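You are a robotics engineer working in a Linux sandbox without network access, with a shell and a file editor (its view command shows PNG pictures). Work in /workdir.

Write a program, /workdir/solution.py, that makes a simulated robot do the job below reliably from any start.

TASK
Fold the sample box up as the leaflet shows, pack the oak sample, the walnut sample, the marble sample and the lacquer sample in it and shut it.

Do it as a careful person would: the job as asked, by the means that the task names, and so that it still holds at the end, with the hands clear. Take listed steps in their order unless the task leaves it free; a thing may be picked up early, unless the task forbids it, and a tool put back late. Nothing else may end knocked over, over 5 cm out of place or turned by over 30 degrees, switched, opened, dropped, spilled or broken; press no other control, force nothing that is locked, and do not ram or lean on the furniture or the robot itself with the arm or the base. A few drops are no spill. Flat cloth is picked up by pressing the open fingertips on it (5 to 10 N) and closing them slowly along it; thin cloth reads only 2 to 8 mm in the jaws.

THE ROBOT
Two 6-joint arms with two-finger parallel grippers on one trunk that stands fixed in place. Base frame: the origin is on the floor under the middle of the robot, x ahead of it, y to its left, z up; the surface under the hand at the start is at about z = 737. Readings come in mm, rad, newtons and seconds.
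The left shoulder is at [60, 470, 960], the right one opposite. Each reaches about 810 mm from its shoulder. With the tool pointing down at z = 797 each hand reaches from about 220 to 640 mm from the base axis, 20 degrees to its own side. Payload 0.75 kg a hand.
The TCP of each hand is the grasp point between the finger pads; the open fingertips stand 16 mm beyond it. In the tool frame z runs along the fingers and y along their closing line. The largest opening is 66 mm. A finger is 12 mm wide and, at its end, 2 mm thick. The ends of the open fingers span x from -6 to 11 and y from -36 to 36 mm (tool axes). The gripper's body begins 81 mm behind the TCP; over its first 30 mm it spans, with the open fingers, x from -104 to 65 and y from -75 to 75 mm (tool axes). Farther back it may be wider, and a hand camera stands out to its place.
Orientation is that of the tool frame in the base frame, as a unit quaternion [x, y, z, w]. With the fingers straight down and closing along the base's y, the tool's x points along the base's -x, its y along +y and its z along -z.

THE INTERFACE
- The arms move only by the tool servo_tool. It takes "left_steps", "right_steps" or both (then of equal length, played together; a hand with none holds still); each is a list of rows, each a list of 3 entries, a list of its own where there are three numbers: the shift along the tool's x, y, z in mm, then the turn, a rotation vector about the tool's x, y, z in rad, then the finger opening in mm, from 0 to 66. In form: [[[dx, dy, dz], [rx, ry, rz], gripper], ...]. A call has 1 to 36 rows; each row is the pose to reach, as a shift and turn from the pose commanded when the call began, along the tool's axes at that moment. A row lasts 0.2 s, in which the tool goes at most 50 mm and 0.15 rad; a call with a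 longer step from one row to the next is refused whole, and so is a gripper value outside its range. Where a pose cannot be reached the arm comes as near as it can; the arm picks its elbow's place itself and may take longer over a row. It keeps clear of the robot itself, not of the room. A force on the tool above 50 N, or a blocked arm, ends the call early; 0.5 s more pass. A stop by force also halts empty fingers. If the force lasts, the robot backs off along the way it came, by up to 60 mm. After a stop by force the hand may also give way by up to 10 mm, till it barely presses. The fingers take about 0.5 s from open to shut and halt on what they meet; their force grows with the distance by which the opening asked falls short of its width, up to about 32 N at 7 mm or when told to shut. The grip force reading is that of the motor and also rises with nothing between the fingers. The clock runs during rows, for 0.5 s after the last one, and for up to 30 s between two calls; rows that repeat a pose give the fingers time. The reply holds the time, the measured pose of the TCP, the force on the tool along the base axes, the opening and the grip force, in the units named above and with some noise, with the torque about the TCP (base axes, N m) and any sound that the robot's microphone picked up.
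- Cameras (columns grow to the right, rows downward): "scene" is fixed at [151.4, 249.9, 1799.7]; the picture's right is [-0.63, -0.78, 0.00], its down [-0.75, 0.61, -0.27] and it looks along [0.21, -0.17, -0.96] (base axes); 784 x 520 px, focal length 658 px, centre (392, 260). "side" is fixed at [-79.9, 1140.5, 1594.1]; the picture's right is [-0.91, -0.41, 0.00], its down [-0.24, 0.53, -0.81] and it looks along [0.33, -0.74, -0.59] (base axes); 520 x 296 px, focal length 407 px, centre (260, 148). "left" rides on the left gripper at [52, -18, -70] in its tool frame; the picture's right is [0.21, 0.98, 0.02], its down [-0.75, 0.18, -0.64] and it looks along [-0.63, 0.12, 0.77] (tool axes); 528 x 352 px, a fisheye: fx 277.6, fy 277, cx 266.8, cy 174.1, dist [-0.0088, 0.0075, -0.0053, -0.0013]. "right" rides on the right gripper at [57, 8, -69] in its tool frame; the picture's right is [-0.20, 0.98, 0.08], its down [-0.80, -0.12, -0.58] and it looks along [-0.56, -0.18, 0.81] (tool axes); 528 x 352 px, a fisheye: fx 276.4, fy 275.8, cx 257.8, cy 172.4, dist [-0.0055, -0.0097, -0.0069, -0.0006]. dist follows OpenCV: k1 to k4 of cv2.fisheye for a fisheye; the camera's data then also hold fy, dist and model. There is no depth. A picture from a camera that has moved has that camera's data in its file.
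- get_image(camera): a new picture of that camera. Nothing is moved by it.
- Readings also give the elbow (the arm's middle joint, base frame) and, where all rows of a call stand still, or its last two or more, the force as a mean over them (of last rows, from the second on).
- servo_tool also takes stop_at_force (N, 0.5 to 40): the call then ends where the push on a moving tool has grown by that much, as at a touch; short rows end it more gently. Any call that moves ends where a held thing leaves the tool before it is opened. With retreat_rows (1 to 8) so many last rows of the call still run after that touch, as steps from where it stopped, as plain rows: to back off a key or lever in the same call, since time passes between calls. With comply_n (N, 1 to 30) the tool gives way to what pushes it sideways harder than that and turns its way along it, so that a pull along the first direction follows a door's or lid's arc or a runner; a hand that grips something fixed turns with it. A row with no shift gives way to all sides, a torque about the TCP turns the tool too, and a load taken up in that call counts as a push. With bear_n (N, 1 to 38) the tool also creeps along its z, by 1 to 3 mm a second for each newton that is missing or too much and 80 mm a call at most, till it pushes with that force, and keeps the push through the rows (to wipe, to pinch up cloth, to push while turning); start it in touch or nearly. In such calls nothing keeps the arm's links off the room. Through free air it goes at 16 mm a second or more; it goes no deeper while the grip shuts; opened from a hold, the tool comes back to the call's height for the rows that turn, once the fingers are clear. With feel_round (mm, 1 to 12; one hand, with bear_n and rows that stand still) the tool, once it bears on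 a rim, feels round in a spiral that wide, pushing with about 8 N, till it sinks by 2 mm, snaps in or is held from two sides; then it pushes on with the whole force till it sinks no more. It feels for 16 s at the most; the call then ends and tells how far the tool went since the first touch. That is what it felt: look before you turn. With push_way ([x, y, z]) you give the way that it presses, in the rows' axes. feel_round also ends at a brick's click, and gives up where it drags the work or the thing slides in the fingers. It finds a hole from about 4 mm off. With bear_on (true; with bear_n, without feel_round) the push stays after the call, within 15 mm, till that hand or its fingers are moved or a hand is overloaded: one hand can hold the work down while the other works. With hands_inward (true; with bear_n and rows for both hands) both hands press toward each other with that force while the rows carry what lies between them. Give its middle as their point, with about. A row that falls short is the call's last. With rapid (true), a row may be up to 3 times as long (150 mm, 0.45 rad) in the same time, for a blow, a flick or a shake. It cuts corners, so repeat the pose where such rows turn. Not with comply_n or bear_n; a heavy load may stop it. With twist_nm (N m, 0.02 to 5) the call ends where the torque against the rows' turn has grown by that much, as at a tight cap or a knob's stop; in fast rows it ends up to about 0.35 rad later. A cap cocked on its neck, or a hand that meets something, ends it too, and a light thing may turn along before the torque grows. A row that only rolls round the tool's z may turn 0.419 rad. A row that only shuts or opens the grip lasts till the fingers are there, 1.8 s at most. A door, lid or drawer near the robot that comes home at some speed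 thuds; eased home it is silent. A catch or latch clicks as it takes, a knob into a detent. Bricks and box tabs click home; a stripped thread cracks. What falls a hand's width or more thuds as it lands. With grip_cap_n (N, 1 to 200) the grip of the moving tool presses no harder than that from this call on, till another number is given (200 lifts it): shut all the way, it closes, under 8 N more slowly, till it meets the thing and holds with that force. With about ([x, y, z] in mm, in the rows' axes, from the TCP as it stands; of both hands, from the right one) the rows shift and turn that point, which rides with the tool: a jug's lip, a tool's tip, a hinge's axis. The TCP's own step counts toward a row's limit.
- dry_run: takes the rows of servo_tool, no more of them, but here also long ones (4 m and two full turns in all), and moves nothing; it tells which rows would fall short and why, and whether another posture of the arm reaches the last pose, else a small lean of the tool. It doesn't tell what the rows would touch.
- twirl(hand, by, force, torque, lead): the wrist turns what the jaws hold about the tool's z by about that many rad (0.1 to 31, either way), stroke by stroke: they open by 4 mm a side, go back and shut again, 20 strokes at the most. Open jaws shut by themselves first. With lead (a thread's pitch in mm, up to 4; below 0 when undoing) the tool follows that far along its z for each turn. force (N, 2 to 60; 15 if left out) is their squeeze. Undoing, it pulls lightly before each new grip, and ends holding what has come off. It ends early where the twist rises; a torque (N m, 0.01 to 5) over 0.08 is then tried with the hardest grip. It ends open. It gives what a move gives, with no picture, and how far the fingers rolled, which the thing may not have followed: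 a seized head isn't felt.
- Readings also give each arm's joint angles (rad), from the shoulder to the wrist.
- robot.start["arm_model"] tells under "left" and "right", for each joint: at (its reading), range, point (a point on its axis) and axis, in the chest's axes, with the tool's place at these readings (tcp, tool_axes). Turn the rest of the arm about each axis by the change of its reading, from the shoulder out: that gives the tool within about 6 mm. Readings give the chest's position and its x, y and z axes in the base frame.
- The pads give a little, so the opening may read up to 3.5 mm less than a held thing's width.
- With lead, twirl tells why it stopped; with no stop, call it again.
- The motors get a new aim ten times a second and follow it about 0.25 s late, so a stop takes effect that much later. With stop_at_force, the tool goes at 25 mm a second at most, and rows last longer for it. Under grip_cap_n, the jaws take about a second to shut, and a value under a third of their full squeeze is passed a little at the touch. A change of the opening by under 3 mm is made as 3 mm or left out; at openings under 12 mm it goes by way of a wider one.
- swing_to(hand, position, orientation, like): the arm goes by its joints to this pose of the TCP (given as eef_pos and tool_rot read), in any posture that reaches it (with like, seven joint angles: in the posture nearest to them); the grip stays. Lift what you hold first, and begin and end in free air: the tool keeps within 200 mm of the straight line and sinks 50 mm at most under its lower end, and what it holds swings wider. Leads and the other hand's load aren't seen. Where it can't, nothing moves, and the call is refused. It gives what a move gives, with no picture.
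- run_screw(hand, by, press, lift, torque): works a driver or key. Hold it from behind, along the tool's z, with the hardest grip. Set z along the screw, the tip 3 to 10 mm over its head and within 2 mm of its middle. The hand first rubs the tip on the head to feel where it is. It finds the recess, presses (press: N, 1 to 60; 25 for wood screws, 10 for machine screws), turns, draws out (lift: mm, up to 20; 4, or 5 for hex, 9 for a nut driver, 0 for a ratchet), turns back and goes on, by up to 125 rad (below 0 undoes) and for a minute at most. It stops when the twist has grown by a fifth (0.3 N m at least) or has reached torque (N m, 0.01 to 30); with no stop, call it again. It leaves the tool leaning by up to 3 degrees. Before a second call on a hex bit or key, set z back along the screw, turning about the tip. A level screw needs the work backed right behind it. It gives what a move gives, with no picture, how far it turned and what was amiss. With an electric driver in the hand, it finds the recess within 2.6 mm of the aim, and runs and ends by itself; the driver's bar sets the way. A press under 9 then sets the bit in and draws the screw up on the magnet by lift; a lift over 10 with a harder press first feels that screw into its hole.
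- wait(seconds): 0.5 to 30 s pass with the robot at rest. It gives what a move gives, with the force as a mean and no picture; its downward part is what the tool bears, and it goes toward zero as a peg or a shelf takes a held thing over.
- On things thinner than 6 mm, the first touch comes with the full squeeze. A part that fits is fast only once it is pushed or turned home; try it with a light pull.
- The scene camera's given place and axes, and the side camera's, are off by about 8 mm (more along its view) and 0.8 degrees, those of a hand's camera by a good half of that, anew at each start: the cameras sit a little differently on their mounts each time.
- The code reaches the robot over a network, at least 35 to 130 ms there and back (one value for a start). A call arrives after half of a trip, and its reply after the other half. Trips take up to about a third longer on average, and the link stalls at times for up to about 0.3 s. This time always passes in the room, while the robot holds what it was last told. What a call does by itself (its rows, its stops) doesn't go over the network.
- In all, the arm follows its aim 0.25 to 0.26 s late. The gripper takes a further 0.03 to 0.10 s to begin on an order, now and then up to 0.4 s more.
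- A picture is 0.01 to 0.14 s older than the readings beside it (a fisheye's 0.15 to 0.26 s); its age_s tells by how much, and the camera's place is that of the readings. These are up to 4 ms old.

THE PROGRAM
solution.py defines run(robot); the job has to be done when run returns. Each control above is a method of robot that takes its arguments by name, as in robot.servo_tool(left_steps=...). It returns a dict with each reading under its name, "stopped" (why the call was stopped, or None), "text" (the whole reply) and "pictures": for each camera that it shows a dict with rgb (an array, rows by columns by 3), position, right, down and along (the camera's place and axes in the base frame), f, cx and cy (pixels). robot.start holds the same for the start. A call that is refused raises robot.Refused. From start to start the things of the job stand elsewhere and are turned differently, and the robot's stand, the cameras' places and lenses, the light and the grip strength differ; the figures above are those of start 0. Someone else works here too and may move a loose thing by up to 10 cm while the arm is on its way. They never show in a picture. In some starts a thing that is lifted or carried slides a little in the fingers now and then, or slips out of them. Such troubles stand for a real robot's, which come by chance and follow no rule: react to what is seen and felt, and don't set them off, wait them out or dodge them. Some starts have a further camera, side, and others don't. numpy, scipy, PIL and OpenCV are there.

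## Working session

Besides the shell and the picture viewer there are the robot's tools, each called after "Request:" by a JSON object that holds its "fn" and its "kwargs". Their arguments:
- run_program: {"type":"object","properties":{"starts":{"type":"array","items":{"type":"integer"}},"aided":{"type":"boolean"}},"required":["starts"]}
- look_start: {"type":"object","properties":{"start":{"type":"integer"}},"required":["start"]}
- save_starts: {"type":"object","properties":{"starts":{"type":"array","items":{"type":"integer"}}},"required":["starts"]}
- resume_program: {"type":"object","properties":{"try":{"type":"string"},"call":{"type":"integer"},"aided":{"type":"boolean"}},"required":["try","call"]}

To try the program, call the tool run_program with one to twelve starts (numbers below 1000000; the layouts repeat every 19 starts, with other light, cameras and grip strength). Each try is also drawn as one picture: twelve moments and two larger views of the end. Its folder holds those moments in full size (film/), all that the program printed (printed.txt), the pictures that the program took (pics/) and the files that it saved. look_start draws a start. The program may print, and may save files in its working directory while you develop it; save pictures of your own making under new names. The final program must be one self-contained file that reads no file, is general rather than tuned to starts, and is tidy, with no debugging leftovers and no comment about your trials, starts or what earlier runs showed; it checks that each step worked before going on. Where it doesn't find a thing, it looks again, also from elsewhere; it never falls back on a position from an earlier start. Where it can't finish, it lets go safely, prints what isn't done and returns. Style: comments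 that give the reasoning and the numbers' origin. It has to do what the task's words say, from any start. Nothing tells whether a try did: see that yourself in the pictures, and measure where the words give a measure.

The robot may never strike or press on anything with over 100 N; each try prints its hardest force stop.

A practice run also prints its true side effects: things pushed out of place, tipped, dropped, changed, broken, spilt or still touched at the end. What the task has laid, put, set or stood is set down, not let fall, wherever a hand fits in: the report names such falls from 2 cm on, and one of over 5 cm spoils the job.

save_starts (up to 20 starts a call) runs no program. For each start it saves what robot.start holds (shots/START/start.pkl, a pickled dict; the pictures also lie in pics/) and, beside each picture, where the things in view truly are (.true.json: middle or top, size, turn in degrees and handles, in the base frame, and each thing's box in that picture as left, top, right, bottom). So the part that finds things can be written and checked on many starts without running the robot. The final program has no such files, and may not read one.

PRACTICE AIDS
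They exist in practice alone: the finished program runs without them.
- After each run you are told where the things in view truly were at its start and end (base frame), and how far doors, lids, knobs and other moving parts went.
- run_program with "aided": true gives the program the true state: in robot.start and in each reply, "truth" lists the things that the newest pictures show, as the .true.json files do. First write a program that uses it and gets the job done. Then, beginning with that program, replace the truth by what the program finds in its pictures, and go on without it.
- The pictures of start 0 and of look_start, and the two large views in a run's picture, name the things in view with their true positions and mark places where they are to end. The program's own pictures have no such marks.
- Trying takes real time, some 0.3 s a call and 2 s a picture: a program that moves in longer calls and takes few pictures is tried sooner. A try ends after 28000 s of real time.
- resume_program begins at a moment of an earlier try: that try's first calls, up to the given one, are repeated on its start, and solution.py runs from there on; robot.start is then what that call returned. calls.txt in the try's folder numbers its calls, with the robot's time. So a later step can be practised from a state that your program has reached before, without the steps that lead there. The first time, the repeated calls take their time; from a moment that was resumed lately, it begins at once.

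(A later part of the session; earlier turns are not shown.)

```bash
cd /workdir && wc -l src/*.py && cat src/e_fold.py
```

```text
   493 src/a_core.py
   475 src/b_vision.py
   117 src/c_table.py
   216 src/d_bench.py
   444 src/e_fold.py
   344 src/f_pack.py
    61 src/g_run.py
    94 src/z_dev.py
  2244 total


# ---------------------------------------------------------------- folding

# A crease bends elastically by 14 degrees and yields beyond. Held for some seconds,
# it comes to rest at 0.6 of the farthest angle that it was bent to.
KEPT, SET_TIME = 0.6, 14


def check(bench, panel, low, high):
    if not low <= bench.blank.angle[panel] <= high:
        raise Setback(f"the {panel} stands at {bench.blank.angle[panel]:.0f} degrees")


def overbend(bench, panel, rest):
    """How far to bend a crease for it to rest at an angle; farther if it fell short before."""
    short = rest - bench.blank.angle[panel]
    return (rest + (min(short, 8) if short < 25 else 0)) / KEPT


def pry(bench, arm, panel, length, places):
    """Raise a flat panel's edge, `length` beyond its crease, so that a finger gets under it.

    One fingertip presses on the card short of the crease and the other draws the edge
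    toward it; then the hand tips over with the edge.
    """
    blank, rig = bench.blank, bench.rig
    _, outward, crease, _ = PANELS[panel]
    if blank.height(panel) > 14:
        return

    def at(z, tilt, width, along, lean, flip):
        point = level(outward) * (crease + length + 5 - OPEN) + level(outward + 90) * along
        return blank.touch(point + UP * z, outward, lean, tilt, flip, width, -1)

    def make(*option):
        return [at(*pose, *option) for pose in ((18, -7, OPEN), (8, -7, OPEN), (2, 12, 60), (2, 27, 59),
                                                (2, 42, 57), (2, 30, 62), (8, 5, OPEN))]

    def outer_tip_z():
        return arm.pose.p[2] + way.option[2] * arm.pose.R[2, 1] * arm.width / 2

    way = bench.alone(f"lift the {panel}", rig.ways(
        arm, make, product(places, (0, 10, -10, 20, -20, 30, -30), FLIPS),
        lambda along, lean, flip: 0.05 * abs(along) + 0.6 * abs(lean), sample_balls(bench.samples.values())))
    bench.reach(way, UP * 60)
    bench.expect({panel: 25})
    # The outer tip feels for the table. The tilt then keeps it just above, while the jaws
    # shut in steps till they stall on the edge. 10 N hold that by friction and do not crush it.
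    arm.push = -18 * UP
    rig.move(arm, way.poses[1:2], dwell=1)
    hover, tilt, width = outer_tip_z() + 0.7, -2, OPEN
    for step in (0, 0, 3.1, 3.1, 3.1, 3.1):
        if arm.width < width + 1.8:
            width -= step
            rig.move(arm, [at(CARD, tilt, width, *way.option)], turn=0.04, dwell=2, grip_cap_n=10)
            DEV.state(bench, f"shut {width:.0f} tilt {tilt:.1f} h {outer_tip_z() - hover + 0.7:.1f}", arm)  # DEV
            tilt -= np.degrees(np.clip(outer_tip_z() - hover, -1.5, 1.5) / OPEN)
    rig.move(arm, [opened(pose, max(arm.width - 7, 50)) for pose in way.poses[2:5]], turn=0.13)
    DEV.state(bench, "tipped", arm)  # DEV
    rig.wait(5)
    arm.push = -5 * UP
    rig.move(arm, way.poses[5:], grip_cap_n=200)
    bench.leave(arm, UP * 45)
    bench.look(arm, level(outward)[1] * crease)
    if blank.height(panel) <= 14:
        raise Setback(f"the {panel} did not come up")


def fold_side(bench, side):
    """Leaflet, step 2: a finger pushes a side wall up and over."""
    blank, rig, arm = bench.blank, bench.rig, bench.rig.left
    _, outward, crease, _ = PANELS[side]
    pry(bench, arm, side, 48, (0, 30, -30, 60, -60))
    start = max(blank.angle[side] - 20, 7)
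    over = np.linspace(92, 140, 5)  # any farther, and its ears wedge on the flat walls

    def make(y, lean, first_tilt, flip):
        def at(angle, r, tilt, less=(0, 0)):
            out, z = r * cos_sin(angle) + CARD / 2 * cos_sin(angle - 90) + (crease, CARD / 2) - less
            return blank.touch(level(outward) * out + (0, y, z), outward, lean, tilt, flip, 60, 1)

        # Up to upright the edge rides on the pad, 11 mm above its tip; then the tip pushes.
        return [at(start, 53, first_tilt),
                *[at(max(angle, start + 10), 48, first_tilt, (4, 11)) for angle in (19, 35, 50, 65, 80)],
                *[at(angle, 37, 0) for angle in over]]

    if blank.angle[side] < 77:
        ways = rig.ways(arm, make, product((25, 45, 65), (0, 10, 20, 30, -10, -20, -30), (-8, 0), FLIPS),
                        lambda y, lean, tilt, flip: 0.1 * y + 0.15 * abs(lean) + tilt, sample_balls(bench.samples.values()))
        way = bench.held(f"fold the {side}", ways, [(-40, 2), (-60, 2), (-105, 2)], [0])
        bench.reach(way, UP * 60)
        bench.expect({side: 81, **{ear: blank.angle[ear] for ear in PANELS if PANELS[ear].parent == side}})
        inward = -level(outward + blank.yaw)
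        arm.push = 2 * inward
        rig.move(arm, way.poses[1:7], step=5)
        arm.push = 3 * inward - 4 * UP
        rig.move(arm, way.poses[7:], step=5)
        rig.insist(arm)
        DEV.state(bench, "over", arm)  # DEV
        rig.wait(SET_TIME)
        arm.push = np.zeros(3)
        rig.move(arm, way.poses[-2:5:-1] + [shifted(way.poses[6], -18 * inward)], step=8, touching=True)
        bench.leave(arm, UP * 35)
        bench.look(arm, 0)
    check(bench, side, 77, 100)


def fold_ear(bench, ear):
    """Leaflet, step 3: jaws that do not quite grip turn an ear in about its crease."""
    blank, rig = bench.blank, bench.rig
    side = PANELS[ear].parent
    back = PANELS[ear].outward > 0
    # A back ear that is short of square jams the back wall; the front wall pushes its own in.
    arm, rest, least = (rig.left, 93, 87) if back else (rig.right, 86, 76)
    edge = (level(PANELS[side].outward) * 137.5 + level(PANELS[ear].outward) * 118)[:2]
    over = overbend(bench, ear, rest)

    def make(lean, flip):
        def at(angle, lead, width, pulled=0):
            def pinch(angles):
                return blank.folded(angles).pinch(ear, edge, PANELS[side].outward, 0, flip, width)

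            top = pinch({ear: angle, side: blank.angle[side] - pulled}).p
            R = tipped(bearing(arm.shoulder - top), lean) @ pinch({ear: angle + lead, side: 90}).R
            return Pose(top + 13 * R[:, 2], R, width)

        # The side is pulled out a little, or the ear would catch on the flat wall's edge.
        start = blank.angle[ear]
        first = [at(angle, lead, 9, 7) for angle, lead in ((-3, 0), (0, 18), (25, 18)) if start < 20]
        return [at(start, 0, 36), at(start, 0, 9), *first,
                *[at(angle, 18, 9) for angle in np.linspace(max(start, 40), over, 7)],
                at(125, 18, 9), at(115, 12, 9), at(108, 5, 16), at(100, 0, 28)]

    if blank.angle[ear] < least:
        ways = rig.ways(arm, make, product((0, 8, 15, 22, 30), FLIPS), lambda lean, flip: 0.7 * lean)
        spots = [(-40, 2), (-60, 2), (-105, 2)] if back else [(40, 2), (65, 2), (110, 2), (150, 2)]
        way = bench.held(f"fold the {ear}", ways, spots, [edge[1]])
        bench.reach(way, UP * 40)
        bench.expect({ear: rest})
        rig.move(arm, way.poses[1:2], dwell=3, grip_cap_n=200)
        rig.move(arm, way.poses[2:-4], step=6, touching=True)
        rig.insist(arm)
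        DEV.state(bench, "over", arm)  # DEV
        rig.wait(SET_TIME)
        rig.move(arm, way.poses[-4:], step=8, dwell=2, touching=True)
        bench.leave(arm, UP * 40)
        bench.look(arm, edge[1] * 0.7)
    check(bench, ear, least, 110)


def front_strip(wall, curl, along, off):
    """Point in the box frame, `along` the inner wall and `off` its outer face.

    `wall` is the front wall's angle and `curl` the sum of the two creases at its top,
    of which the outer one takes about a third.
    """
    top = curl / 3
    out, z = (48.1 * cos_sin(wall) + 6.9 * cos_sin(wall + top) + along * cos_sin(wall + curl)
              + off * cos_sin(wall + curl - 90))
    return vec(0, -86.5 - out, CARD / 2 + z)


def straddle(blank, rear, front, lean, flip):
    """The pose with one fingertip on each of two points in the box's middle plane."""
    tilt = bearing((front - rear)[1:] * [-1, 1])
    return blank.touch(rear, -90, lean, tilt, flip, norm(front - rear), -1)


def fold_front(bench):
    """Leaflet, steps 4 and 5: raise the front wall, roll it over the ears and lock it.

    The back of one finger pushes the strip up and over. Then the other finger backs
    the wall, and the jaws close the inner wall on it.
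    """
    blank, rig, arm = bench.blank, bench.rig, bench.rig.right
    creases = ("front wall", "wall top", "inner wall")
    if blank.angle["wall top"] > 70:  # it has clicked home already
        return
    pry(bench, arm, "inner wall", 46.5, (0,))

    def make(lean, flip):
        # The strip may start half folded. The fingertip leads it once it slopes by less than
        # 36 degrees, and keeps the wall short of upright, or that would wedge between the sides.
        wall_now, curl_now = blank.angle["front wall"], max(sum(map(blank.angle.get, creases[1:])), 20)
        path = [(0, curl_now - 12, 54, -40, 0), (0, curl_now - 5, 37, -40, 0)] + [
            (wall, max(curl, curl_now), 37, tilt, width) for wall, curl, tilt, width in (
                (15, 22, -40, 20), (30, 22, -38, 50), (45, 22, -36, 62), (60, 25, -36, 62),
                (75, 30, -36, 62), (87, 45, -36, 62), (86, 70, -36, 62), (84, 95, -36, 62))]
        rising = [blank.touch(front_strip(max(wall, wall_now), curl, along, 3), -90, lean, tilt, flip, width, -1)
                  for wall, curl, along, tilt, width in path]
        closing = [straddle(blank, front_strip(89 - short, curl, 37, 1.5) + (0, -1, 3),
                            vec(0, -88 - short, 19.5), lean, flip)
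                   for curl, short in ((105, 7), (120, 7), (135, 7), (150, 6), (165, 4), (180, 2))]
        return rising + closing + [rocked(closing[-1], 20)]

    def rocked(pose, angle):
        return swung(opened(pose, 0), blank.to_base((0, -88, 49)), tipped(blank.yaw + 90, angle))

    ways = rig.ways(arm, make, product((0, 10, -10, 20, -20, 30, -30), FLIPS), lambda lean, flip: 0.6 * abs(lean),
                    sample_balls(bench.samples.values()))
    # The holder has let go by the time of the last four poses.
    ways = [way._replace(balls=way.balls[:len(way.balls) * 13 // 17]) for way in ways]
    way = bench.held("fold the front wall", ways, [(40, 2), (65, 2), (110, 2)], [-110])
    DEV.mark(bench, 8, "front")  # DEV
    bench.reach(way, UP * 50 - level(blank.yaw + 90) * 15)
    bench.expect(dict(zip(creases, (54, 25, 70))))
    rig.clicks = 0
    rig.move(arm, way.poses[1:8], step=6, touching=True, grip_cap_n=200)
    DEV.state(bench, "up", arm)  # DEV
    arm.push = -6 * UP
    rig.move(arm, way.poses[8:12], step=5)
    DEV.state(bench, "curl", arm)  # DEV
    bench.rest(bench.holder)
    rig.move(arm, way.poses[12:-1], step=5)
    rig.move(arm, [opened(arm.goal, 0)], dwell=3)
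    DEV.state(bench, "pinch", arm)  # DEV
    # Rocking the pinched wall inward brings its tabs down into their slots.
    pinched, arm.push = arm.pose, -14 * UP
    for angle in (8, 12, 16, 20, 24, 28):
        if rig.clicks < 2 and 5 < pinched.width < 18:
            rig.move(arm, [rocked(pinched, angle)], turn=0.05, dwell=1)
            DEV.state(bench, f"rock {angle}", arm)  # DEV
    if rig.clicks:
        blank.angle.update({panel: 89.5 for panel in PANELS if "side" in panel or "front" in panel})
        blank.angle.update({"wall top": 79, "inner wall": 100})
        bench.unsure = []
    arm.push = np.zeros(3)
    rig.move(arm, [opened(arm.goal, 30), opened(pinched, 30)], dwell=2, touching=True)
    bench.leave(arm, UP * 65)
    bench.look(arm, -60)
    if not rig.clicks:
        raise Setback("the front wall's tabs did not click home")
    check(bench, "front wall", 80, 100)


def lid_slope(blank):
    """The lid's angle with the table: 0 when flat, 180 when shut."""
    return blank.angle["back wall"] + blank.angle["lid"]


def lid_point(blank, along, panel="lid"):
    """The point of the box frame on the outside of lid or flap, `along` from its crease."""
    R, shift = blank.frames()[panel]
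    return blank.to_box(R @ vec(0, PANELS[panel].crease + along, 0) + shift)


def look_at_lid(blank):
    return lid_point(blank, 110)[1:]


BOX_HOLDS = [(0, 2), (-25, 2), WALL_TOP]


def raise_back_wall(bench):
    """Leaflet, step 6: lift the lid by its flap; the back wall's crease, being farthest, yields.

    The right hand holds the front wall. It first tips the box by that, which lifts the
    flap far enough off the table for the left jaws to get round it.
    """
    blank, rig, arm, holder = bench.blank, bench.rig, bench.rig.left, bench.rig.right

    def hold(lean, flip):
        pose = blank.touch(vec(0, -83.3, 20), -90, lean, 0, flip, 30)
        return [pose, swung(opened(pose, 0), blank.to_base((0, -88, 0)), tipped(blank.yaw - 90, 6.5))]

    def make(lean, flip):
        def at(wall, lid, slope, width=7):
            angles = {"back wall": wall, "lid": lid, "flap": slope - wall - lid}
            return blank.folded(angles).pinch("flap", (0, 316), 90, lean, flip, width)

        # The hand clears the table at 45 degrees and stays within reach up to 75.
        start = max(blank.angle["back wall"], 0) + 5
        first = shifted(at(start, 0, 45, 60), -9 * UP)
        return [shifted(first, level(blank.yaw + 90) * 55), first,
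                *[at(start + (90 - start) * part, 6 * part, 45 + 30 * part) for part in np.linspace(0, 1, 10)],
                at(72, 3, 66), at(56, 2, 56), at(42, 2, 48), at(42, 2, 48, 50)]

    if blank.angle["back wall"] < 28:
        options = list(product((0, 15, -15, 30, -30), FLIPS))
        grip = bench.alone("hold the front wall", rig.ways(holder, hold, options, lambda lean, flip: abs(lean)))
        bench.reach(grip, UP * 50)
        way = rig.best(rig.ways(arm, make, options, lambda lean, flip: 0.3 * abs(lean)), "raise the back wall")
        bench.reach(way, UP * 40)
        bench.expect({"back wall": 38, "lid": 3, "flap": 3})
        rig.move(holder, [opened(holder.goal, 0)], dwell=3, touching=True, grip_cap_n=200)
        rig.move(holder, grip.poses[1:], turn=0.03, dwell=2)
        DEV.state(bench, "tipped", holder)  # DEV
        rig.move(arm, way.poses[1:2], step=8, dwell=1)
        DEV.state(bench, "round", arm)  # DEV
        rig.move(arm, way.poses[2:3], step=2, dwell=3, touching=True, grip_cap_n=200)
        DEV.state(bench, "grip", arm)  # DEV
        holder.push = -8 * UP
        rig.move(holder, [opened(grip.poses[0], 0)], turn=0.03)
        rig.move(arm, way.poses[3:-4], step=12, touching=True)
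        DEV.state(bench, "over", arm)  # DEV
        rig.wait(SET_TIME)
        rig.move(arm, way.poses[-4:], step=12, dwell=3, touching=True)
        bench.leave(arm, -45 * arm.goal.R[:, 2])
        holder.push = np.zeros(3)
        rig.move(holder, grip.poses[:1], dwell=2, touching=True)
        bench.leave(holder, UP * 50)
        bench.look(arm, *look_at_lid(blank))
    check(bench, "back wall", 28, 100)


def fold_in_jaws(bench, panel, point, rest, least, lid_to=None):
    """Leaflet, step 7: grip a wing or the flap of the raised lid and turn it with the hand.

    The lid would dodge a push, but not a twist. It may be led to the slope `lid_to`
    meanwhile, to keep the hand within reach.
    """
    blank, rig, arm = bench.blank, bench.rig, bench.rig.left
    over = overbend(bench, panel, rest)

    def make(lean, flip):
        start, wall = blank.angle[panel], blank.angle["back wall"]
        low = wall if lid_to is None else min(wall, lid_to - blank.angle["lid"])

        def at(angle, wall, width=0):
            return blank.folded({panel: angle, "back wall": wall}).pinch(panel, point, 90, lean, flip, width)

        end = min(wall, low + 12)
        return [at(start, wall, 50),
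                *[at(start + (over - start) * part, wall + (low - wall) * part) for part in np.linspace(0, 1, 9)],
                at((over + rest) / 2, low), at(rest, end), at(rest, end, 30)]

    if blank.angle[panel] < least:
        ways = rig.ways(arm, make, product((0, 15, -15, 30, -30), FLIPS), lambda lean, flip: 0.5 * abs(lean))
        way = bench.held(f"fold the {panel}", ways, BOX_HOLDS, look_at_lid(blank))
        bench.reach(way, -(360 - point[1]) * way.poses[0].R[:, 2])
        bench.expect({**{name: blank.angle[name] for name in ("back wall", "lid", "flap")}, panel: rest})
        rig.move(arm, way.poses[1:2], dwell=4, touching=True, grip_cap_n=200)
        DEV.state(bench, "grip", arm)  # DEV
        rig.move(arm, way.poses[2:-3], step=8, touching=True)
        DEV.state(bench, "over", arm)  # DEV
        rig.wait(SET_TIME)
        rig.move(arm, way.poses[-3:], step=8, dwell=3, touching=True)
        bench.leave(arm, -(360 - point[1]) * arm.goal.R[:, 2])
        bench.look(arm, *look_at_lid(blank))
    check(bench, panel, least, 100)


def shut_lid(bench):
    """Leaflet, step 8: bring the lid over, tuck the flap in and press the lid flush."""
    blank, rig = bench.blank, bench.rig
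    if lid_slope(blank) < 95:
        swing_lid_over(bench)
    DEV.mark(bench, len(STEPS) - 1, "swung")  # DEV
    # The tuck pushes the box backward, so the left fingertips stand behind it as a stop.
    stops = rig.ways(rig.left, lambda lean, flip: [blank.touch(vec(0, y, z), 0, lean, 0, flip)
                                                   for y, z in ((112, 6), (97, 3), (97, 0))],
                     product((45, 55), FLIPS), lambda lean, flip: 0.1 * lean)
    way = rig.best(stops, "back the box")
    bench.reach(way, -90 * way.poses[0].R[:, 2])
    rig.move(rig.left, way.poses[1:2], step=5, touching=True)
    rig.left.push = -12 * UP
    rig.move(rig.left, way.poses[2:])
    DEV.state(bench, "stop", rig.left)  # DEV
    bench.look(rig.right, -20, 90)
    tuck_flap(bench)
    bench.leave(rig.left, UP * 70 + level(blank.yaw + 90) * 40)
    bench.rest(rig.left)
    bench.look(rig.right, -40, 50)
    if not 176 < lid_slope(blank) < 186:
        raise Setback("the lid is not flush")


def lid_at(blank, slope, flap=None):
    """The box with its lid at a slope; the back wall gives way first, up to upright."""
    wall = min(slope - 6, 90)
    return blank.folded({"back wall": wall, "lid": slope - wall, "flap": flap or blank.angle["flap"]})


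def swing_lid_over(bench):
    """Two fingertips push the lid from behind till it stays leaning over the box."""
    blank, rig, arm = bench.blank, bench.rig, bench.rig.left

    def make(last_lean, flip):
        def at(slope):
            lean = np.interp(slope, [40, 150], [62, last_lean])
            return blank.touch(lid_point(lid_at(blank, slope), 125), 0, lean, 0, flip)

        return [*map(at, np.linspace(lid_slope(blank) - 9, 150, 12)), *map(at, (135, 120, 105, 90))]

    ways = rig.ways(arm, make, product((38, 48, 58), FLIPS))
    way = bench.held("swing the lid over", ways, [WALL_TOP], look_at_lid(blank))
    bench.reach(way, -70 * way.poses[0].R[:, 2])
    bench.expect({"back wall": 75, "lid": 36})
    rig.move(arm, way.poses[1:-4], step=12, touching=True)
    DEV.state(bench, "over", arm)  # DEV
    rig.wait(SET_TIME)
    rig.move(arm, way.poses[-4:], step=12, touching=True)
    DEV.state(bench, "free", arm)  # DEV
    bench.leave(arm, -60 * arm.goal.R[:, 2])
    bench.rest(arm)
    bench.release()
    bench.look(rig.right, -20, 90)
    if lid_slope(blank) < 95:
        raise Setback("the lid does not stay over the box")


def tuck_flap(bench):
    """One fingertip lowers the lid while the other bends the flap in behind the front wall.

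    The flap has to be past 96 degrees to get in. It then springs back against the wall,
    which holds the lid shut.
    """
    blank, rig, arm = bench.blank, bench.rig, bench.rig.right

    def make(lean, flip):
        def on_lid(box, tilt):
            return blank.touch(lid_point(box, 140), -90, lean, tilt, flip, OPEN, -1)

        def on_both(slope, flap):
            box = lid_at(blank, slope, flap)
            return straddle(blank, lid_point(box, 140), lid_point(box, 23, "flap"), lean, flip)

        start = lid_slope(blank)
        clear = blank.folded({"lid": blank.angle["lid"] - 4})
        return [on_lid(clear, -10), *[on_lid(lid_at(blank, slope), -18) for slope in np.linspace(start, 158, 5)[1:]],
                on_both(158, 70), on_both(158, 95), on_both(158, 118), on_both(165, 118), on_both(171, 112),
                straddle(blank, vec(0, -53, 64), vec(0, -83, 56), lean, flip),
                straddle(blank, vec(0, -53, 51), vec(0, -83, 51), lean, flip)]

    way = rig.best(rig.ways(arm, make, product((0, 10, -10, 20, -20, 30, -30), FLIPS),
                            lambda lean, flip: 0.4 * abs(lean)), "tuck the flap in")
    bench.reach(way, -45 * way.poses[0].R[:, 2])
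    bench.expect({"back wall": 90, "lid": 90})
    rig.move(arm, way.poses[1:5], step=10, touching=True, grip_cap_n=200)
    DEV.state(bench, "low", arm)  # DEV
    arm.push = 5 * level(blank.yaw + 90) - 2 * UP
    rig.move(arm, way.poses[5:8], step=4, dwell=2)
    rig.insist(arm)
    DEV.state(bench, "bent", arm)  # DEV
    rig.move(arm, way.poses[8:10], step=4)
    DEV.state(bench, "in", arm)  # DEV
    arm.push = -4 * UP
    rig.move(arm, way.poses[10:], step=4)
    rig.insist(arm)
    DEV.state(bench, "flush", arm)  # DEV
    rig.wait(SET_TIME)
    blank.angle["flap"] = 90
    bench.leave(arm, UP * 50)
```

```bash
cd /workdir && cat src/a_core.py
```

```text
"""Fold the sample box, pack the four samples in it and shut it.

The blank lies loose and its creases spring back, so it is first slid to where both
arms reach it: one hand holds it down while the other bends a panel past its place.
The hand cameras are calibrated on the flat blank, and after every step a hinged
model of the blank is fitted to their pictures to see what the step achieved.

Lengths are in mm, forces in N, joint angles in rad and all other angles in degrees.
The box frame has its origin on the table under the middle of the box's floor, with
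y toward the lid and z up.
"""
import re
from collections import namedtuple
from functools import lru_cache
from itertools import product

import cv2
import numpy as np
from scipy import ndimage
from scipy.optimize import linear_sum_assignment
from scipy.spatial.distance import cdist
from scipy.spatial.transform import Rotation


class Setback(Exception):
    """A step did not go as planned; it may be tried again after a new look."""


class GiveUp(Exception):
    """The job cannot be finished."""


# ---------------------------------------------------------------- geometry

UP = np.array([0.0, 0.0, 1.0])

# A pose of a hand: the point midway between its fingertips, its axes, its opening.
Pose = namedtuple("Pose", "p R width")


def vec(*values):
    return np.array(values, float)


def norm(v):
    return np.linalg.norm(v, axis=-1)


def cos_sin(angle):
    return vec(np.cos(np.radians(angle)), np.sin(np.radians(angle)))


def level(angle):
    """The horizontal unit vector with that bearing."""
    return vec(*cos_sin(angle), 0)


def bearing(v):
    return np.degrees(np.arctan2(v[1], v[0]))


def wrap(angle):
    return (angle + 180) % 360 - 180


def about(axis, radians):
    """Rotation about the coordinate axis 0, 1 or 2."""
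    j, k = (axis + 1) % 3, (axis + 2) % 3
    R = np.eye(3)
    R[j, j] = R[k, k] = np.cos(radians)
    R[k, j] = np.sin(radians)
    R[j, k] = -R[k, j]
    return R


def rot_x(angle):
    return about(0, np.radians(angle))


def rot_y(angle):
    return about(1, np.radians(angle))


def rot_z(angle):
    return about(2, np.radians(angle))


def from_rotvec(v):
    return cv2.Rodrigues(np.asarray(v, float))[0]


def to_rotvec(R):
    return Rotation.from_matrix(R).as_rotvec()


def tipped(toward, angle):
    """Rotation that tips the vertical over by `angle` toward a bearing."""
    return rot_z(toward) @ rot_y(angle) @ rot_z(-toward)


def hand_axes(closing, lean=0, tilt=0, flip=1):
    """Axes of a hand that points down and closes along the bearing `closing`.

    `tilt` tips the hand's body away from that bearing, `lean` tips it sideways
    (both fingertips stay level), and `flip` = -1 turns it half round.
    """
    down = np.array([[0, flip, 0], [flip, 0, 0], [0, 0, -1.0]])
    return rot_z(closing) @ rot_y(-tilt) @ rot_x(-lean) @ down


def shifted(pose, shift):
    return pose._replace(p=pose.p + shift)


def swung(pose, pivot, R):
    return Pose(pivot + R @ (pose.p - pivot), R @ pose.R, pose.width)


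def opened(pose, width):
    return pose._replace(width=width)


def between(start, poses, step, turn):
    """The poses with others filled in, at most `step` mm and `turn` rad apart."""
    filled = []
    for end in poses:
        swing = to_rotvec(start.R.T @ end.R)
        count = int(np.ceil(max(norm(end.p - start.p) / step, norm(swing) / turn, 1)))
        for part in np.arange(1, count + 1) / count:
            filled.append(Pose(start.p + (end.p - start.p) * part,
                               start.R @ from_rotvec(swing * part), end.width))
        start = end
    return filled


# ---------------------------------------------------------------- one arm

# Link lengths, the kink of the upper arm and the joint ranges, from the arm model.
UPPER_ARM, FOREARM, WRIST_TO_TIP, KINK = 305.85, 300.0, 215.7, 0.19595
JOINT_LOW = vec(-3.054, -1.815, 0.035, -3.054, -1.8326, -3.054)
JOINT_HIGH = vec(3.054, 1.2217, 3.107, 3.054, 2.199, 3.054)
TCP_TO_TIP, OPEN = 16.0, 66.0
# How the soft joints lag their command, identified from commands and readings:
# stiffness (N m/rad), sag per N m of gravity, and the dead band of friction (rad).
STIFFNESS = vec(200, 300, 400, 75, 100, 30)
SAG = vec(0, -0.0028, -0.0018, -0.0135, -0.0026, 0)
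DEAD_BAND = vec(0.0027, 0.0095, 0.0072, 0.0018, 0.0033, 0.004)
DEAD_BAND_PER_LOAD = vec(0, 0.00125, 0, 0, 0, 0)
# Balls that cover the hand, measured in pictures of it: tool x, tool y (a finger's
# from its pad), height above the fingertips, radius.
FINGER_BALLS = [(0, 2, 5, 6), (0, 5, 20, 12), (0, 10, 45, 19), (0, 12, 75, 26)]
BODY_BALLS = ([(0, y, 107, 27) for y in (-54, -20, 20, 54)]
              + [(0, 0, height, 40) for height in (145, 185, 216)]
              + [(58, 0, 97, 25), (-55, 0, 135, 33), (-80, 0, 135, 33)])


class Arm:
    """Kinematics of one arm, and what has to be commanded to get it somewhere.

    `q` are true joint angles: the readings plus the calibrated `offset`.
    """

    def __init__(self, name, reply):
        self.name = name
        self.side = 1 if name == "left" else -1
        self.signs = vec(-self.side, 1, 1, -self.side, 1, -self.side)
        self.shoulder = vec(60, 470 * self.side, reply["chest position"][2])
        # Calibration: joint offsets, shift of the shoulder, error of the camera mount.
        self.offset, self.shift, self.mount = np.zeros(6), np.zeros(3), np.zeros(6)
        self.push = np.zeros(3)  # force that the fingertips are to exert
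        self.read(reply)
        self.start_over(min(self.width, OPEN))

    def read(self, reply):
        # The position is read more finely than the joints, so it refines them.
        q = np.delete(reply[self.name + "_joint angles"], 2)
        R = self.forward(q)[1]
        tip = reply[self.name + "_eef_pos"] + R[:, 2] * TCP_TO_TIP + self.shift
        self.reading = self.inverse(tip, R, q)
        self.width = reply[self.name + "_width"]

    @property
    def q(self):
        return self.reading + self.offset

    @property
    def pose(self):
        return Pose(*self.forward(self.q), self.width)

    def stopped(self):
        """After a stop the robot commands the place where the arm is, sag included."""
        self.command = self.reading + self.lead(self.q, 0)
        self.command_known = False

    def start_over(self, width):
        """Take the place where the arm is as its goal."""
        self.stopped()
        self.goal_q, self.goal = self.q, opened(self.pose, width)
        self.heading, self.trim = np.zeros(6), np.zeros(6)

    def chain(self, q):
        """Shoulder, elbow, wrist, the tool's axes and the six joint axes."""
        a = q * self.signs
        waist = about(2, a[0])
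        fore = waist @ about(1, a[1] + a[2] - np.pi / 2)
        rolled = fore @ about(0, a[3])
        R = (rolled @ about(1, a[4]) @ about(0, a[5]))[:, ::-1] * [-1, 1, 1]
        shoulder = self.shoulder + self.shift
        elbow = shoulder + waist @ about(1, a[1] + KINK)[:, 2] * UPPER_ARM
        axes = vec(waist[:, 2], waist[:, 1], waist[:, 1], fore[:, 0], rolled[:, 1], R[:, 2])
        return shoulder, elbow, elbow + fore[:, 0] * FOREARM, R, axes * self.signs[:, None]

    def forward(self, q):
        wrist, R = self.chain(q)[2:4]
        return wrist + R[:, 2] * WRIST_TO_TIP, R

    def inverse(self, p, R, near):
        """Joint angles for a pose: of the two wrist postures, the one nearer `near`."""
        wrist = p - R[:, 2] * WRIST_TO_TIP - self.shoulder - self.shift
        a, b = UPPER_ARM, FOREARM
        span = np.clip(norm(wrist), 20, a + b - 1e-3)
        upper = (np.arctan2(norm(wrist[:2]), wrist[2])
                 - np.arccos((a * a + span * span - b * b) / (2 * a * span)))
        bend = np.pi - np.arccos((a * a + b * b - span * span) / (2 * a * b))
        waist = np.arctan2(wrist[1], wrist[0])
        fore = about(2, waist) @ about(1, upper + bend - np.pi / 2)
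        M = fore.T @ (R * [-1, 1, 1])[:, ::-1]
        postures = []
        for k in (1, -1):
            q = self.signs * vec(waist, upper - KINK, bend + KINK,
                                 np.arctan2(k * M[1, 0], -k * M[2, 0]),
                                 k * np.arccos(np.clip(M[0, 0], -1, 1)),
                                 np.arctan2(k * M[0, 1], k * M[0, 2]))
            postures.append(near + (q - near + np.pi) % (2 * np.pi) - np.pi)
        return min(postures, key=lambda q: abs(q - near).sum())

    def posture(self, pose):
        """Joint angles for a pose, with the forearm not rolled much past a quarter turn."""
        q = self.inverse(pose.p, pose.R, vec(0.8, 0.8, 1, 0, 0.3, 0))
        other = q * [1, 1, 1, 1, -1, 1] - np.sign(q) * [0, 0, 0, np.pi, 0, np.pi]
        return min(q, other, key=lambda q: abs(q[3]) + 0.66 * (q[4] < 0))

    def lead(self, q, heading):
        """How far the command must lie ahead of q, for joints going by `heading`."""
        shoulder, elbow, wrist, R, axes = self.chain(q)
        pivots = vec(shoulder, shoulder, elbow, wrist, wrist, wrist)
        load = np.zeros(6)
        for mass, middle, carriers in ((0.8, 0.3 * shoulder + 0.7 * elbow, 2),
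                                       (0.85, 0.3 * elbow + 0.7 * wrist, 3),
                                       (0.9, wrist + R[:, 2] * 90, 5)):
            lever = middle - pivots
            torque = (axes[:, 1] * lever[:, 0] - axes[:, 0] * lever[:, 1]) * mass * 9.81e-3
            load[:carriers] += torque[:carriers]
        return load * SAG + heading * (DEAD_BAND + abs(load) * DEAD_BAND_PER_LOAD)

    def command_for(self, q):
        """The command that brings the joints to q while the tips exert `push`."""
        shoulder, elbow, wrist, R, axes = self.chain(q)
        levers = (wrist + R[:, 2] * WRIST_TO_TIP
                  - vec(shoulder, shoulder, elbow, wrist, wrist, wrist))
        give = np.cross(axes, levers) @ self.push / 1000 / STIFFNESS
        return q - self.offset + self.lead(q, self.heading) + self.trim + give

    def tcp(self, command):
        """The TCP's pose for a command, as the robot itself reckons it."""
        p, R = self.forward(command)
        return p - self.shift - R[:, 2] * TCP_TO_TIP, R

    def balls(self, q, width):
        """Rows of x, y, z, radius that cover the hand and the forearm."""
        _, elbow, wrist, R, _ = self.chain(q)
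        hand = vec(*[(x, k * (width / 2 + y), height, radius)
                     for x, y, height, radius in FINGER_BALLS for k in (1, -1)], *BODY_BALLS)
        hand[:, 2] = WRIST_TO_TIP - hand[:, 2]
        hand[:, :3] = wrist + hand[:, :3] @ R.T
        forearm = np.full((6, 4), 40.0)
        forearm[:, :3] = wrist + np.outer(np.arange(1, 7) / 6, elbow - wrist)
        return np.vstack([hand, forearm])

    def drawn_in(self, pose):
        """The pose, drawn toward the shoulder if the wrist would be out of reach."""
        wrist = pose.p - pose.R[:, 2] * WRIST_TO_TIP - self.shoulder
        reach = np.sqrt(592 ** 2 - wrist[2] ** 2) - 0.15 * max(wrist[2], 0)
        return shifted(pose, -wrist * [1, 1, 0] * max(0, 1 - reach / norm(wrist[:2])))


def gap(balls, others):
    """The least distance between two sets of balls."""
    if not len(balls) or not len(others):
        return np.inf
    return (cdist(balls[:, :3], others[:, :3]) - balls[:, 3:] - others[:, 3]).min()


# ---------------------------------------------------------------- moving both arms

# The platform that carries the arms overhangs the table: front edge, underside, top.
PLATFORM_X, PLATFORM_LOW, PLATFORM_HIGH = 192.0, 773.0, 833.0
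TABLE_Z = 737.0  # as told, to within 10 mm; the calibration finds the true height
NO_BALLS = np.zeros((0, 4))

# A checked way for one arm. `margin` is the room to spare, in mm or their like.
Way = namedtuple("Way", "arm make option poses q balls margin cost")


class Rig:
    """Plans and sends the motions of the two arms."""

    def __init__(self, robot):
        self.robot = robot
        self.left, self.right = self.arms = [Arm(name, robot.start) for name in ("left", "right")]
        self.obstacles = NO_BALLS  # the leaflet's stand
        self.table_z = TABLE_Z
        self.clicks = 0

    def other(self, arm):
        return self.right if arm is self.left else self.left

    def call(self, control, **arguments):
        try:
            reply = getattr(self.robot, control)(**arguments)
        except self.robot.Refused as refusal:
            raise Setback(f"{control} was refused: {refusal}") from None
        if control != "get_image":
            for arm in self.arms:
                arm.read(reply)
        self.clicks += reply["text"].count("click")
        DEV.reply(control, reply)  # DEV
        return reply

    def wait(self, seconds):
        self.call("wait", seconds=seconds)

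    def move(self, arm, poses, step=25, turn=0.1, dwell=0, touching=False, **options):
        """Go through the poses in straight lines, then stay for `dwell` rows.

        In free air, what the arm falls short by is trimmed off its next commands.
        """
        poses = between(arm.goal, poses, step, turn)
        free = not (touching or arm.push.any())
        q, moved_from, rows = arm.goal_q, (arm.q if free else arm.goal_q.copy()), []
        for pose in poses + poses[-1:] * dwell:
            q = arm.inverse(pose.p, pose.R, q)
            if (np.any(q - arm.offset < JOINT_LOW + 0.02) or np.any(q - arm.offset > JOINT_HIGH - 0.02)
                    or norm(arm.forward(q)[0] - pose.p) > 1):
                raise Setback(f"the {arm.name} arm does not reach {pose.p.round()}")
            moving = abs(q - moved_from) > 0.0015
            arm.heading[moving] = np.sign(q - moved_from)[moving]
            moved_from[moving] = q[moving]
            rows.append((arm.command_for(q), float(np.clip(pose.width, 0, OPEN))))
        arm.goal_q, arm.goal = q, poses[-1]
        before = arm.q
        self.send(arm, rows, 42 if free else 12, options)
        DEV.moved(arm, free)  # DEV
        if free:
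            # A joint that has stayed stuck beyond its goal tells nothing.
            tells = (abs(arm.q - before) > 0.002) | ((q - arm.q) * arm.heading > 0)
            arm.trim += 0.6 * tells * np.clip(q - arm.q, -0.01, 0.01)

    def send(self, arm, rows, longest, options):
        """Send joint commands as servo rows, each within the limits for a row."""
        while rows:
            split, last = [], arm.command
            for command, width in rows:
                (p0, R0), (p1, R1) = arm.tcp(last), arm.tcp(command)
                count = int(np.ceil(max(norm(p1 - p0) / longest, norm(to_rotvec(R0.T @ R1)) / 0.135,
                                        abs(command - last).max() / 0.16, 1) - 1e-3))
                split += [(last + (command - last) * k / count, width) for k in range(1, count + 1)]
                last = command
            p0, R0 = arm.tcp(arm.command)
            steps = []
            for command, width in split[:36]:
                p, R = arm.tcp(command)
                steps.append([(R0.T @ (p - p0)).tolist(), to_rotvec(R0.T @ R).tolist(), width])
            reply = self.call("servo_tool", **{arm.name + "_steps": steps}, **options)
            arm.command, rows = command, split[36:]
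            other = self.other(arm)
            if "held thing left" in reply["text"]:
                # Card that slides in the jaws ends a call too; callers check the opening.
                # A stop resets both hands' commands, so the other has to take up its push anew.
                arm.stopped()
                other.stopped()
                if other.push.any():
                    self.move(other, [other.goal])
                row = re.search(r"in row (\d+)", reply["text"])
                rows = split[(int(row.group(1)) if row else len(steps)) - 1:]
            elif reply["stopped"] or "out of reach" in reply["text"]:
                arm.start_over(width)
                other.stopped()
                raise Setback(f"the {arm.name} arm was stopped: {reply['stopped'] or 'out of reach'}")

    def settle(self, arm):
        """In free air, close in on the goal until it is met to about a millimetre."""
        for _ in range(3):
            if norm(arm.pose.p - arm.goal.p) > 1.2:
                self.move(arm, [arm.goal])

    def insist(self, arm):
        """Against springy card the arm gives by about 2 mm a newton: push to make that up."""
        for _ in range(2):
            short = arm.goal.p - arm.pose.p
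            if norm(short) > 1.5:
                arm.push = arm.push + np.clip(0.6 * short, -4, 4)
                self.move(arm, [arm.goal])

    def pin_command(self, arm):
        """Rows count from the last command, which only swing_to sets outright."""
        if not arm.command_known:
            arm.trim[:] = 0
            command = arm.command_for(arm.goal_q)
            p, R = arm.tcp(command)
            self.call("swing_to", hand=arm.name, position=p.tolist(),
                      orientation=Rotation.from_matrix(R).as_quat().tolist(),
                      like=np.insert(command, 2, 0).tolist())
            arm.command, arm.command_known = command, True

    def room(self, balls):
        """Distance of balls from platform and obstacles, and but for fingers from the table."""
        x, _, z, radius = balls.T
        beyond = np.maximum([x - PLATFORM_X, np.maximum(z - PLATFORM_HIGH, PLATFORM_LOW - z)], 0)
        return min((np.hypot(*beyond) - radius).min(), gap(balls, self.obstacles),
                   (z - radius)[radius > 20].min() - self.table_z)

    def ways(self, arm, make, options, cost=lambda *option: 0, avoid=NO_BALLS):
        """The options for which the arm can go through the poses `make(*option)`."""
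        found = []
        for option in options:
            poses = make(*option)
            q = first = arm.posture(poses[0])
            margin, balls = np.inf, []
            for pose in poses:
                last, q = q, arm.inverse(pose.p, pose.R, q)
                # Keep off the joints' ends, the stretched elbow and the straight wrist.
                margin = min(margin, 200 * (min(*(q - JOINT_LOW), *(JOINT_HIGH - q)) - 0.05),
                             200 * (q[2] - 0.4), 200 * (abs(q[4]) - 0.15),
                             40 * (1.2 - abs(q[3] - last[3])))
                if margin < 0:
                    break
                balls.append(arm.balls(q, pose.width))
            else:
                balls = np.vstack(balls)
                # The balls are up to 10 mm larger than what they cover.
                margin = min(margin, self.room(balls) + 10, gap(balls, avoid) + 3)
                if margin > 0:
                    found.append(Way(arm, make, option, poses, first, balls, margin, cost(*option)))
        return found

    def clearance(self, way):
        """The way's margin, with the other arm where it now is."""
        other = self.other(way.arm)
        return min(way.margin, gap(way.balls, other.balls(other.q, other.width)) + 10)

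    @staticmethod
    def merit(way, margin):
        """Room counts up to 25 mm; beyond, what is cheap and needs little turning wins."""
        return min(margin, 25) - way.cost - 0.5 * abs(way.q - way.arm.goal_q)[3:].sum()

    def best(self, ways, purpose):
        if not ways:
            raise Setback(f"no hand reaches to {purpose}")
        way = max(ways, key=lambda way: self.merit(way, self.clearance(way)))
        DEV.log("plan", purpose, way.arm.name, way.option, round(way.margin), round(self.clearance(way)))  # DEV
        return way

    def travel(self, arm, pose, near, avoid):
        """Go to a pose by the joints, as directly as the things to `avoid` allow."""
        self.pin_command(arm)
        other = self.other(arm)
        avoid = np.vstack([avoid, other.balls(other.q, other.width)])
        end = arm.inverse(pose.p, pose.R, near)
        lowest = min(arm.goal.p[2], pose.p[2])

        def raised(pose, q, rise, aside):
            pose = arm.drawn_in(shifted(pose, vec(0, aside * arm.side, rise)))
            return arm.inverse(pose.p, pose.R, q)

        routes = []
        for rise, aside in ((0, 0), (50, 0), (120, 0), (50, 100), (150, 150)):
            knots = [arm.goal_q, end]
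            if rise:
                knots[1:1] = [raised(arm.goal, arm.goal_q, rise, aside), raised(pose, end, rise, aside)]
            route = np.vstack([np.linspace(a, b, int(abs(b - a).max() / 0.09) + 2)[1:]
                               for a, b in zip(knots, knots[1:])])
            poses = [Pose(*arm.forward(q), pose.width) for q in route]
            balls = np.vstack([arm.balls(q, max(pose.width, arm.width)) for q in route])
            dip = lowest - min(step.p[2] for step in poses)
            routes.append((min(self.room(balls), gap(balls, avoid), 25 - dip, 15) - 0.02 * rise, poses))
            if routes[-1][0] > 11:
                break
        room, poses = max(routes, key=lambda route: route[0])
        if room < 5: DEV.log("tight travel", arm.name, [round(r[0]) for r in routes])  # DEV
        if room < -15:
            raise Setback(f"the {arm.name} arm finds no free way")
        self.move(arm, poses, step=40, turn=0.13, dwell=1)
```

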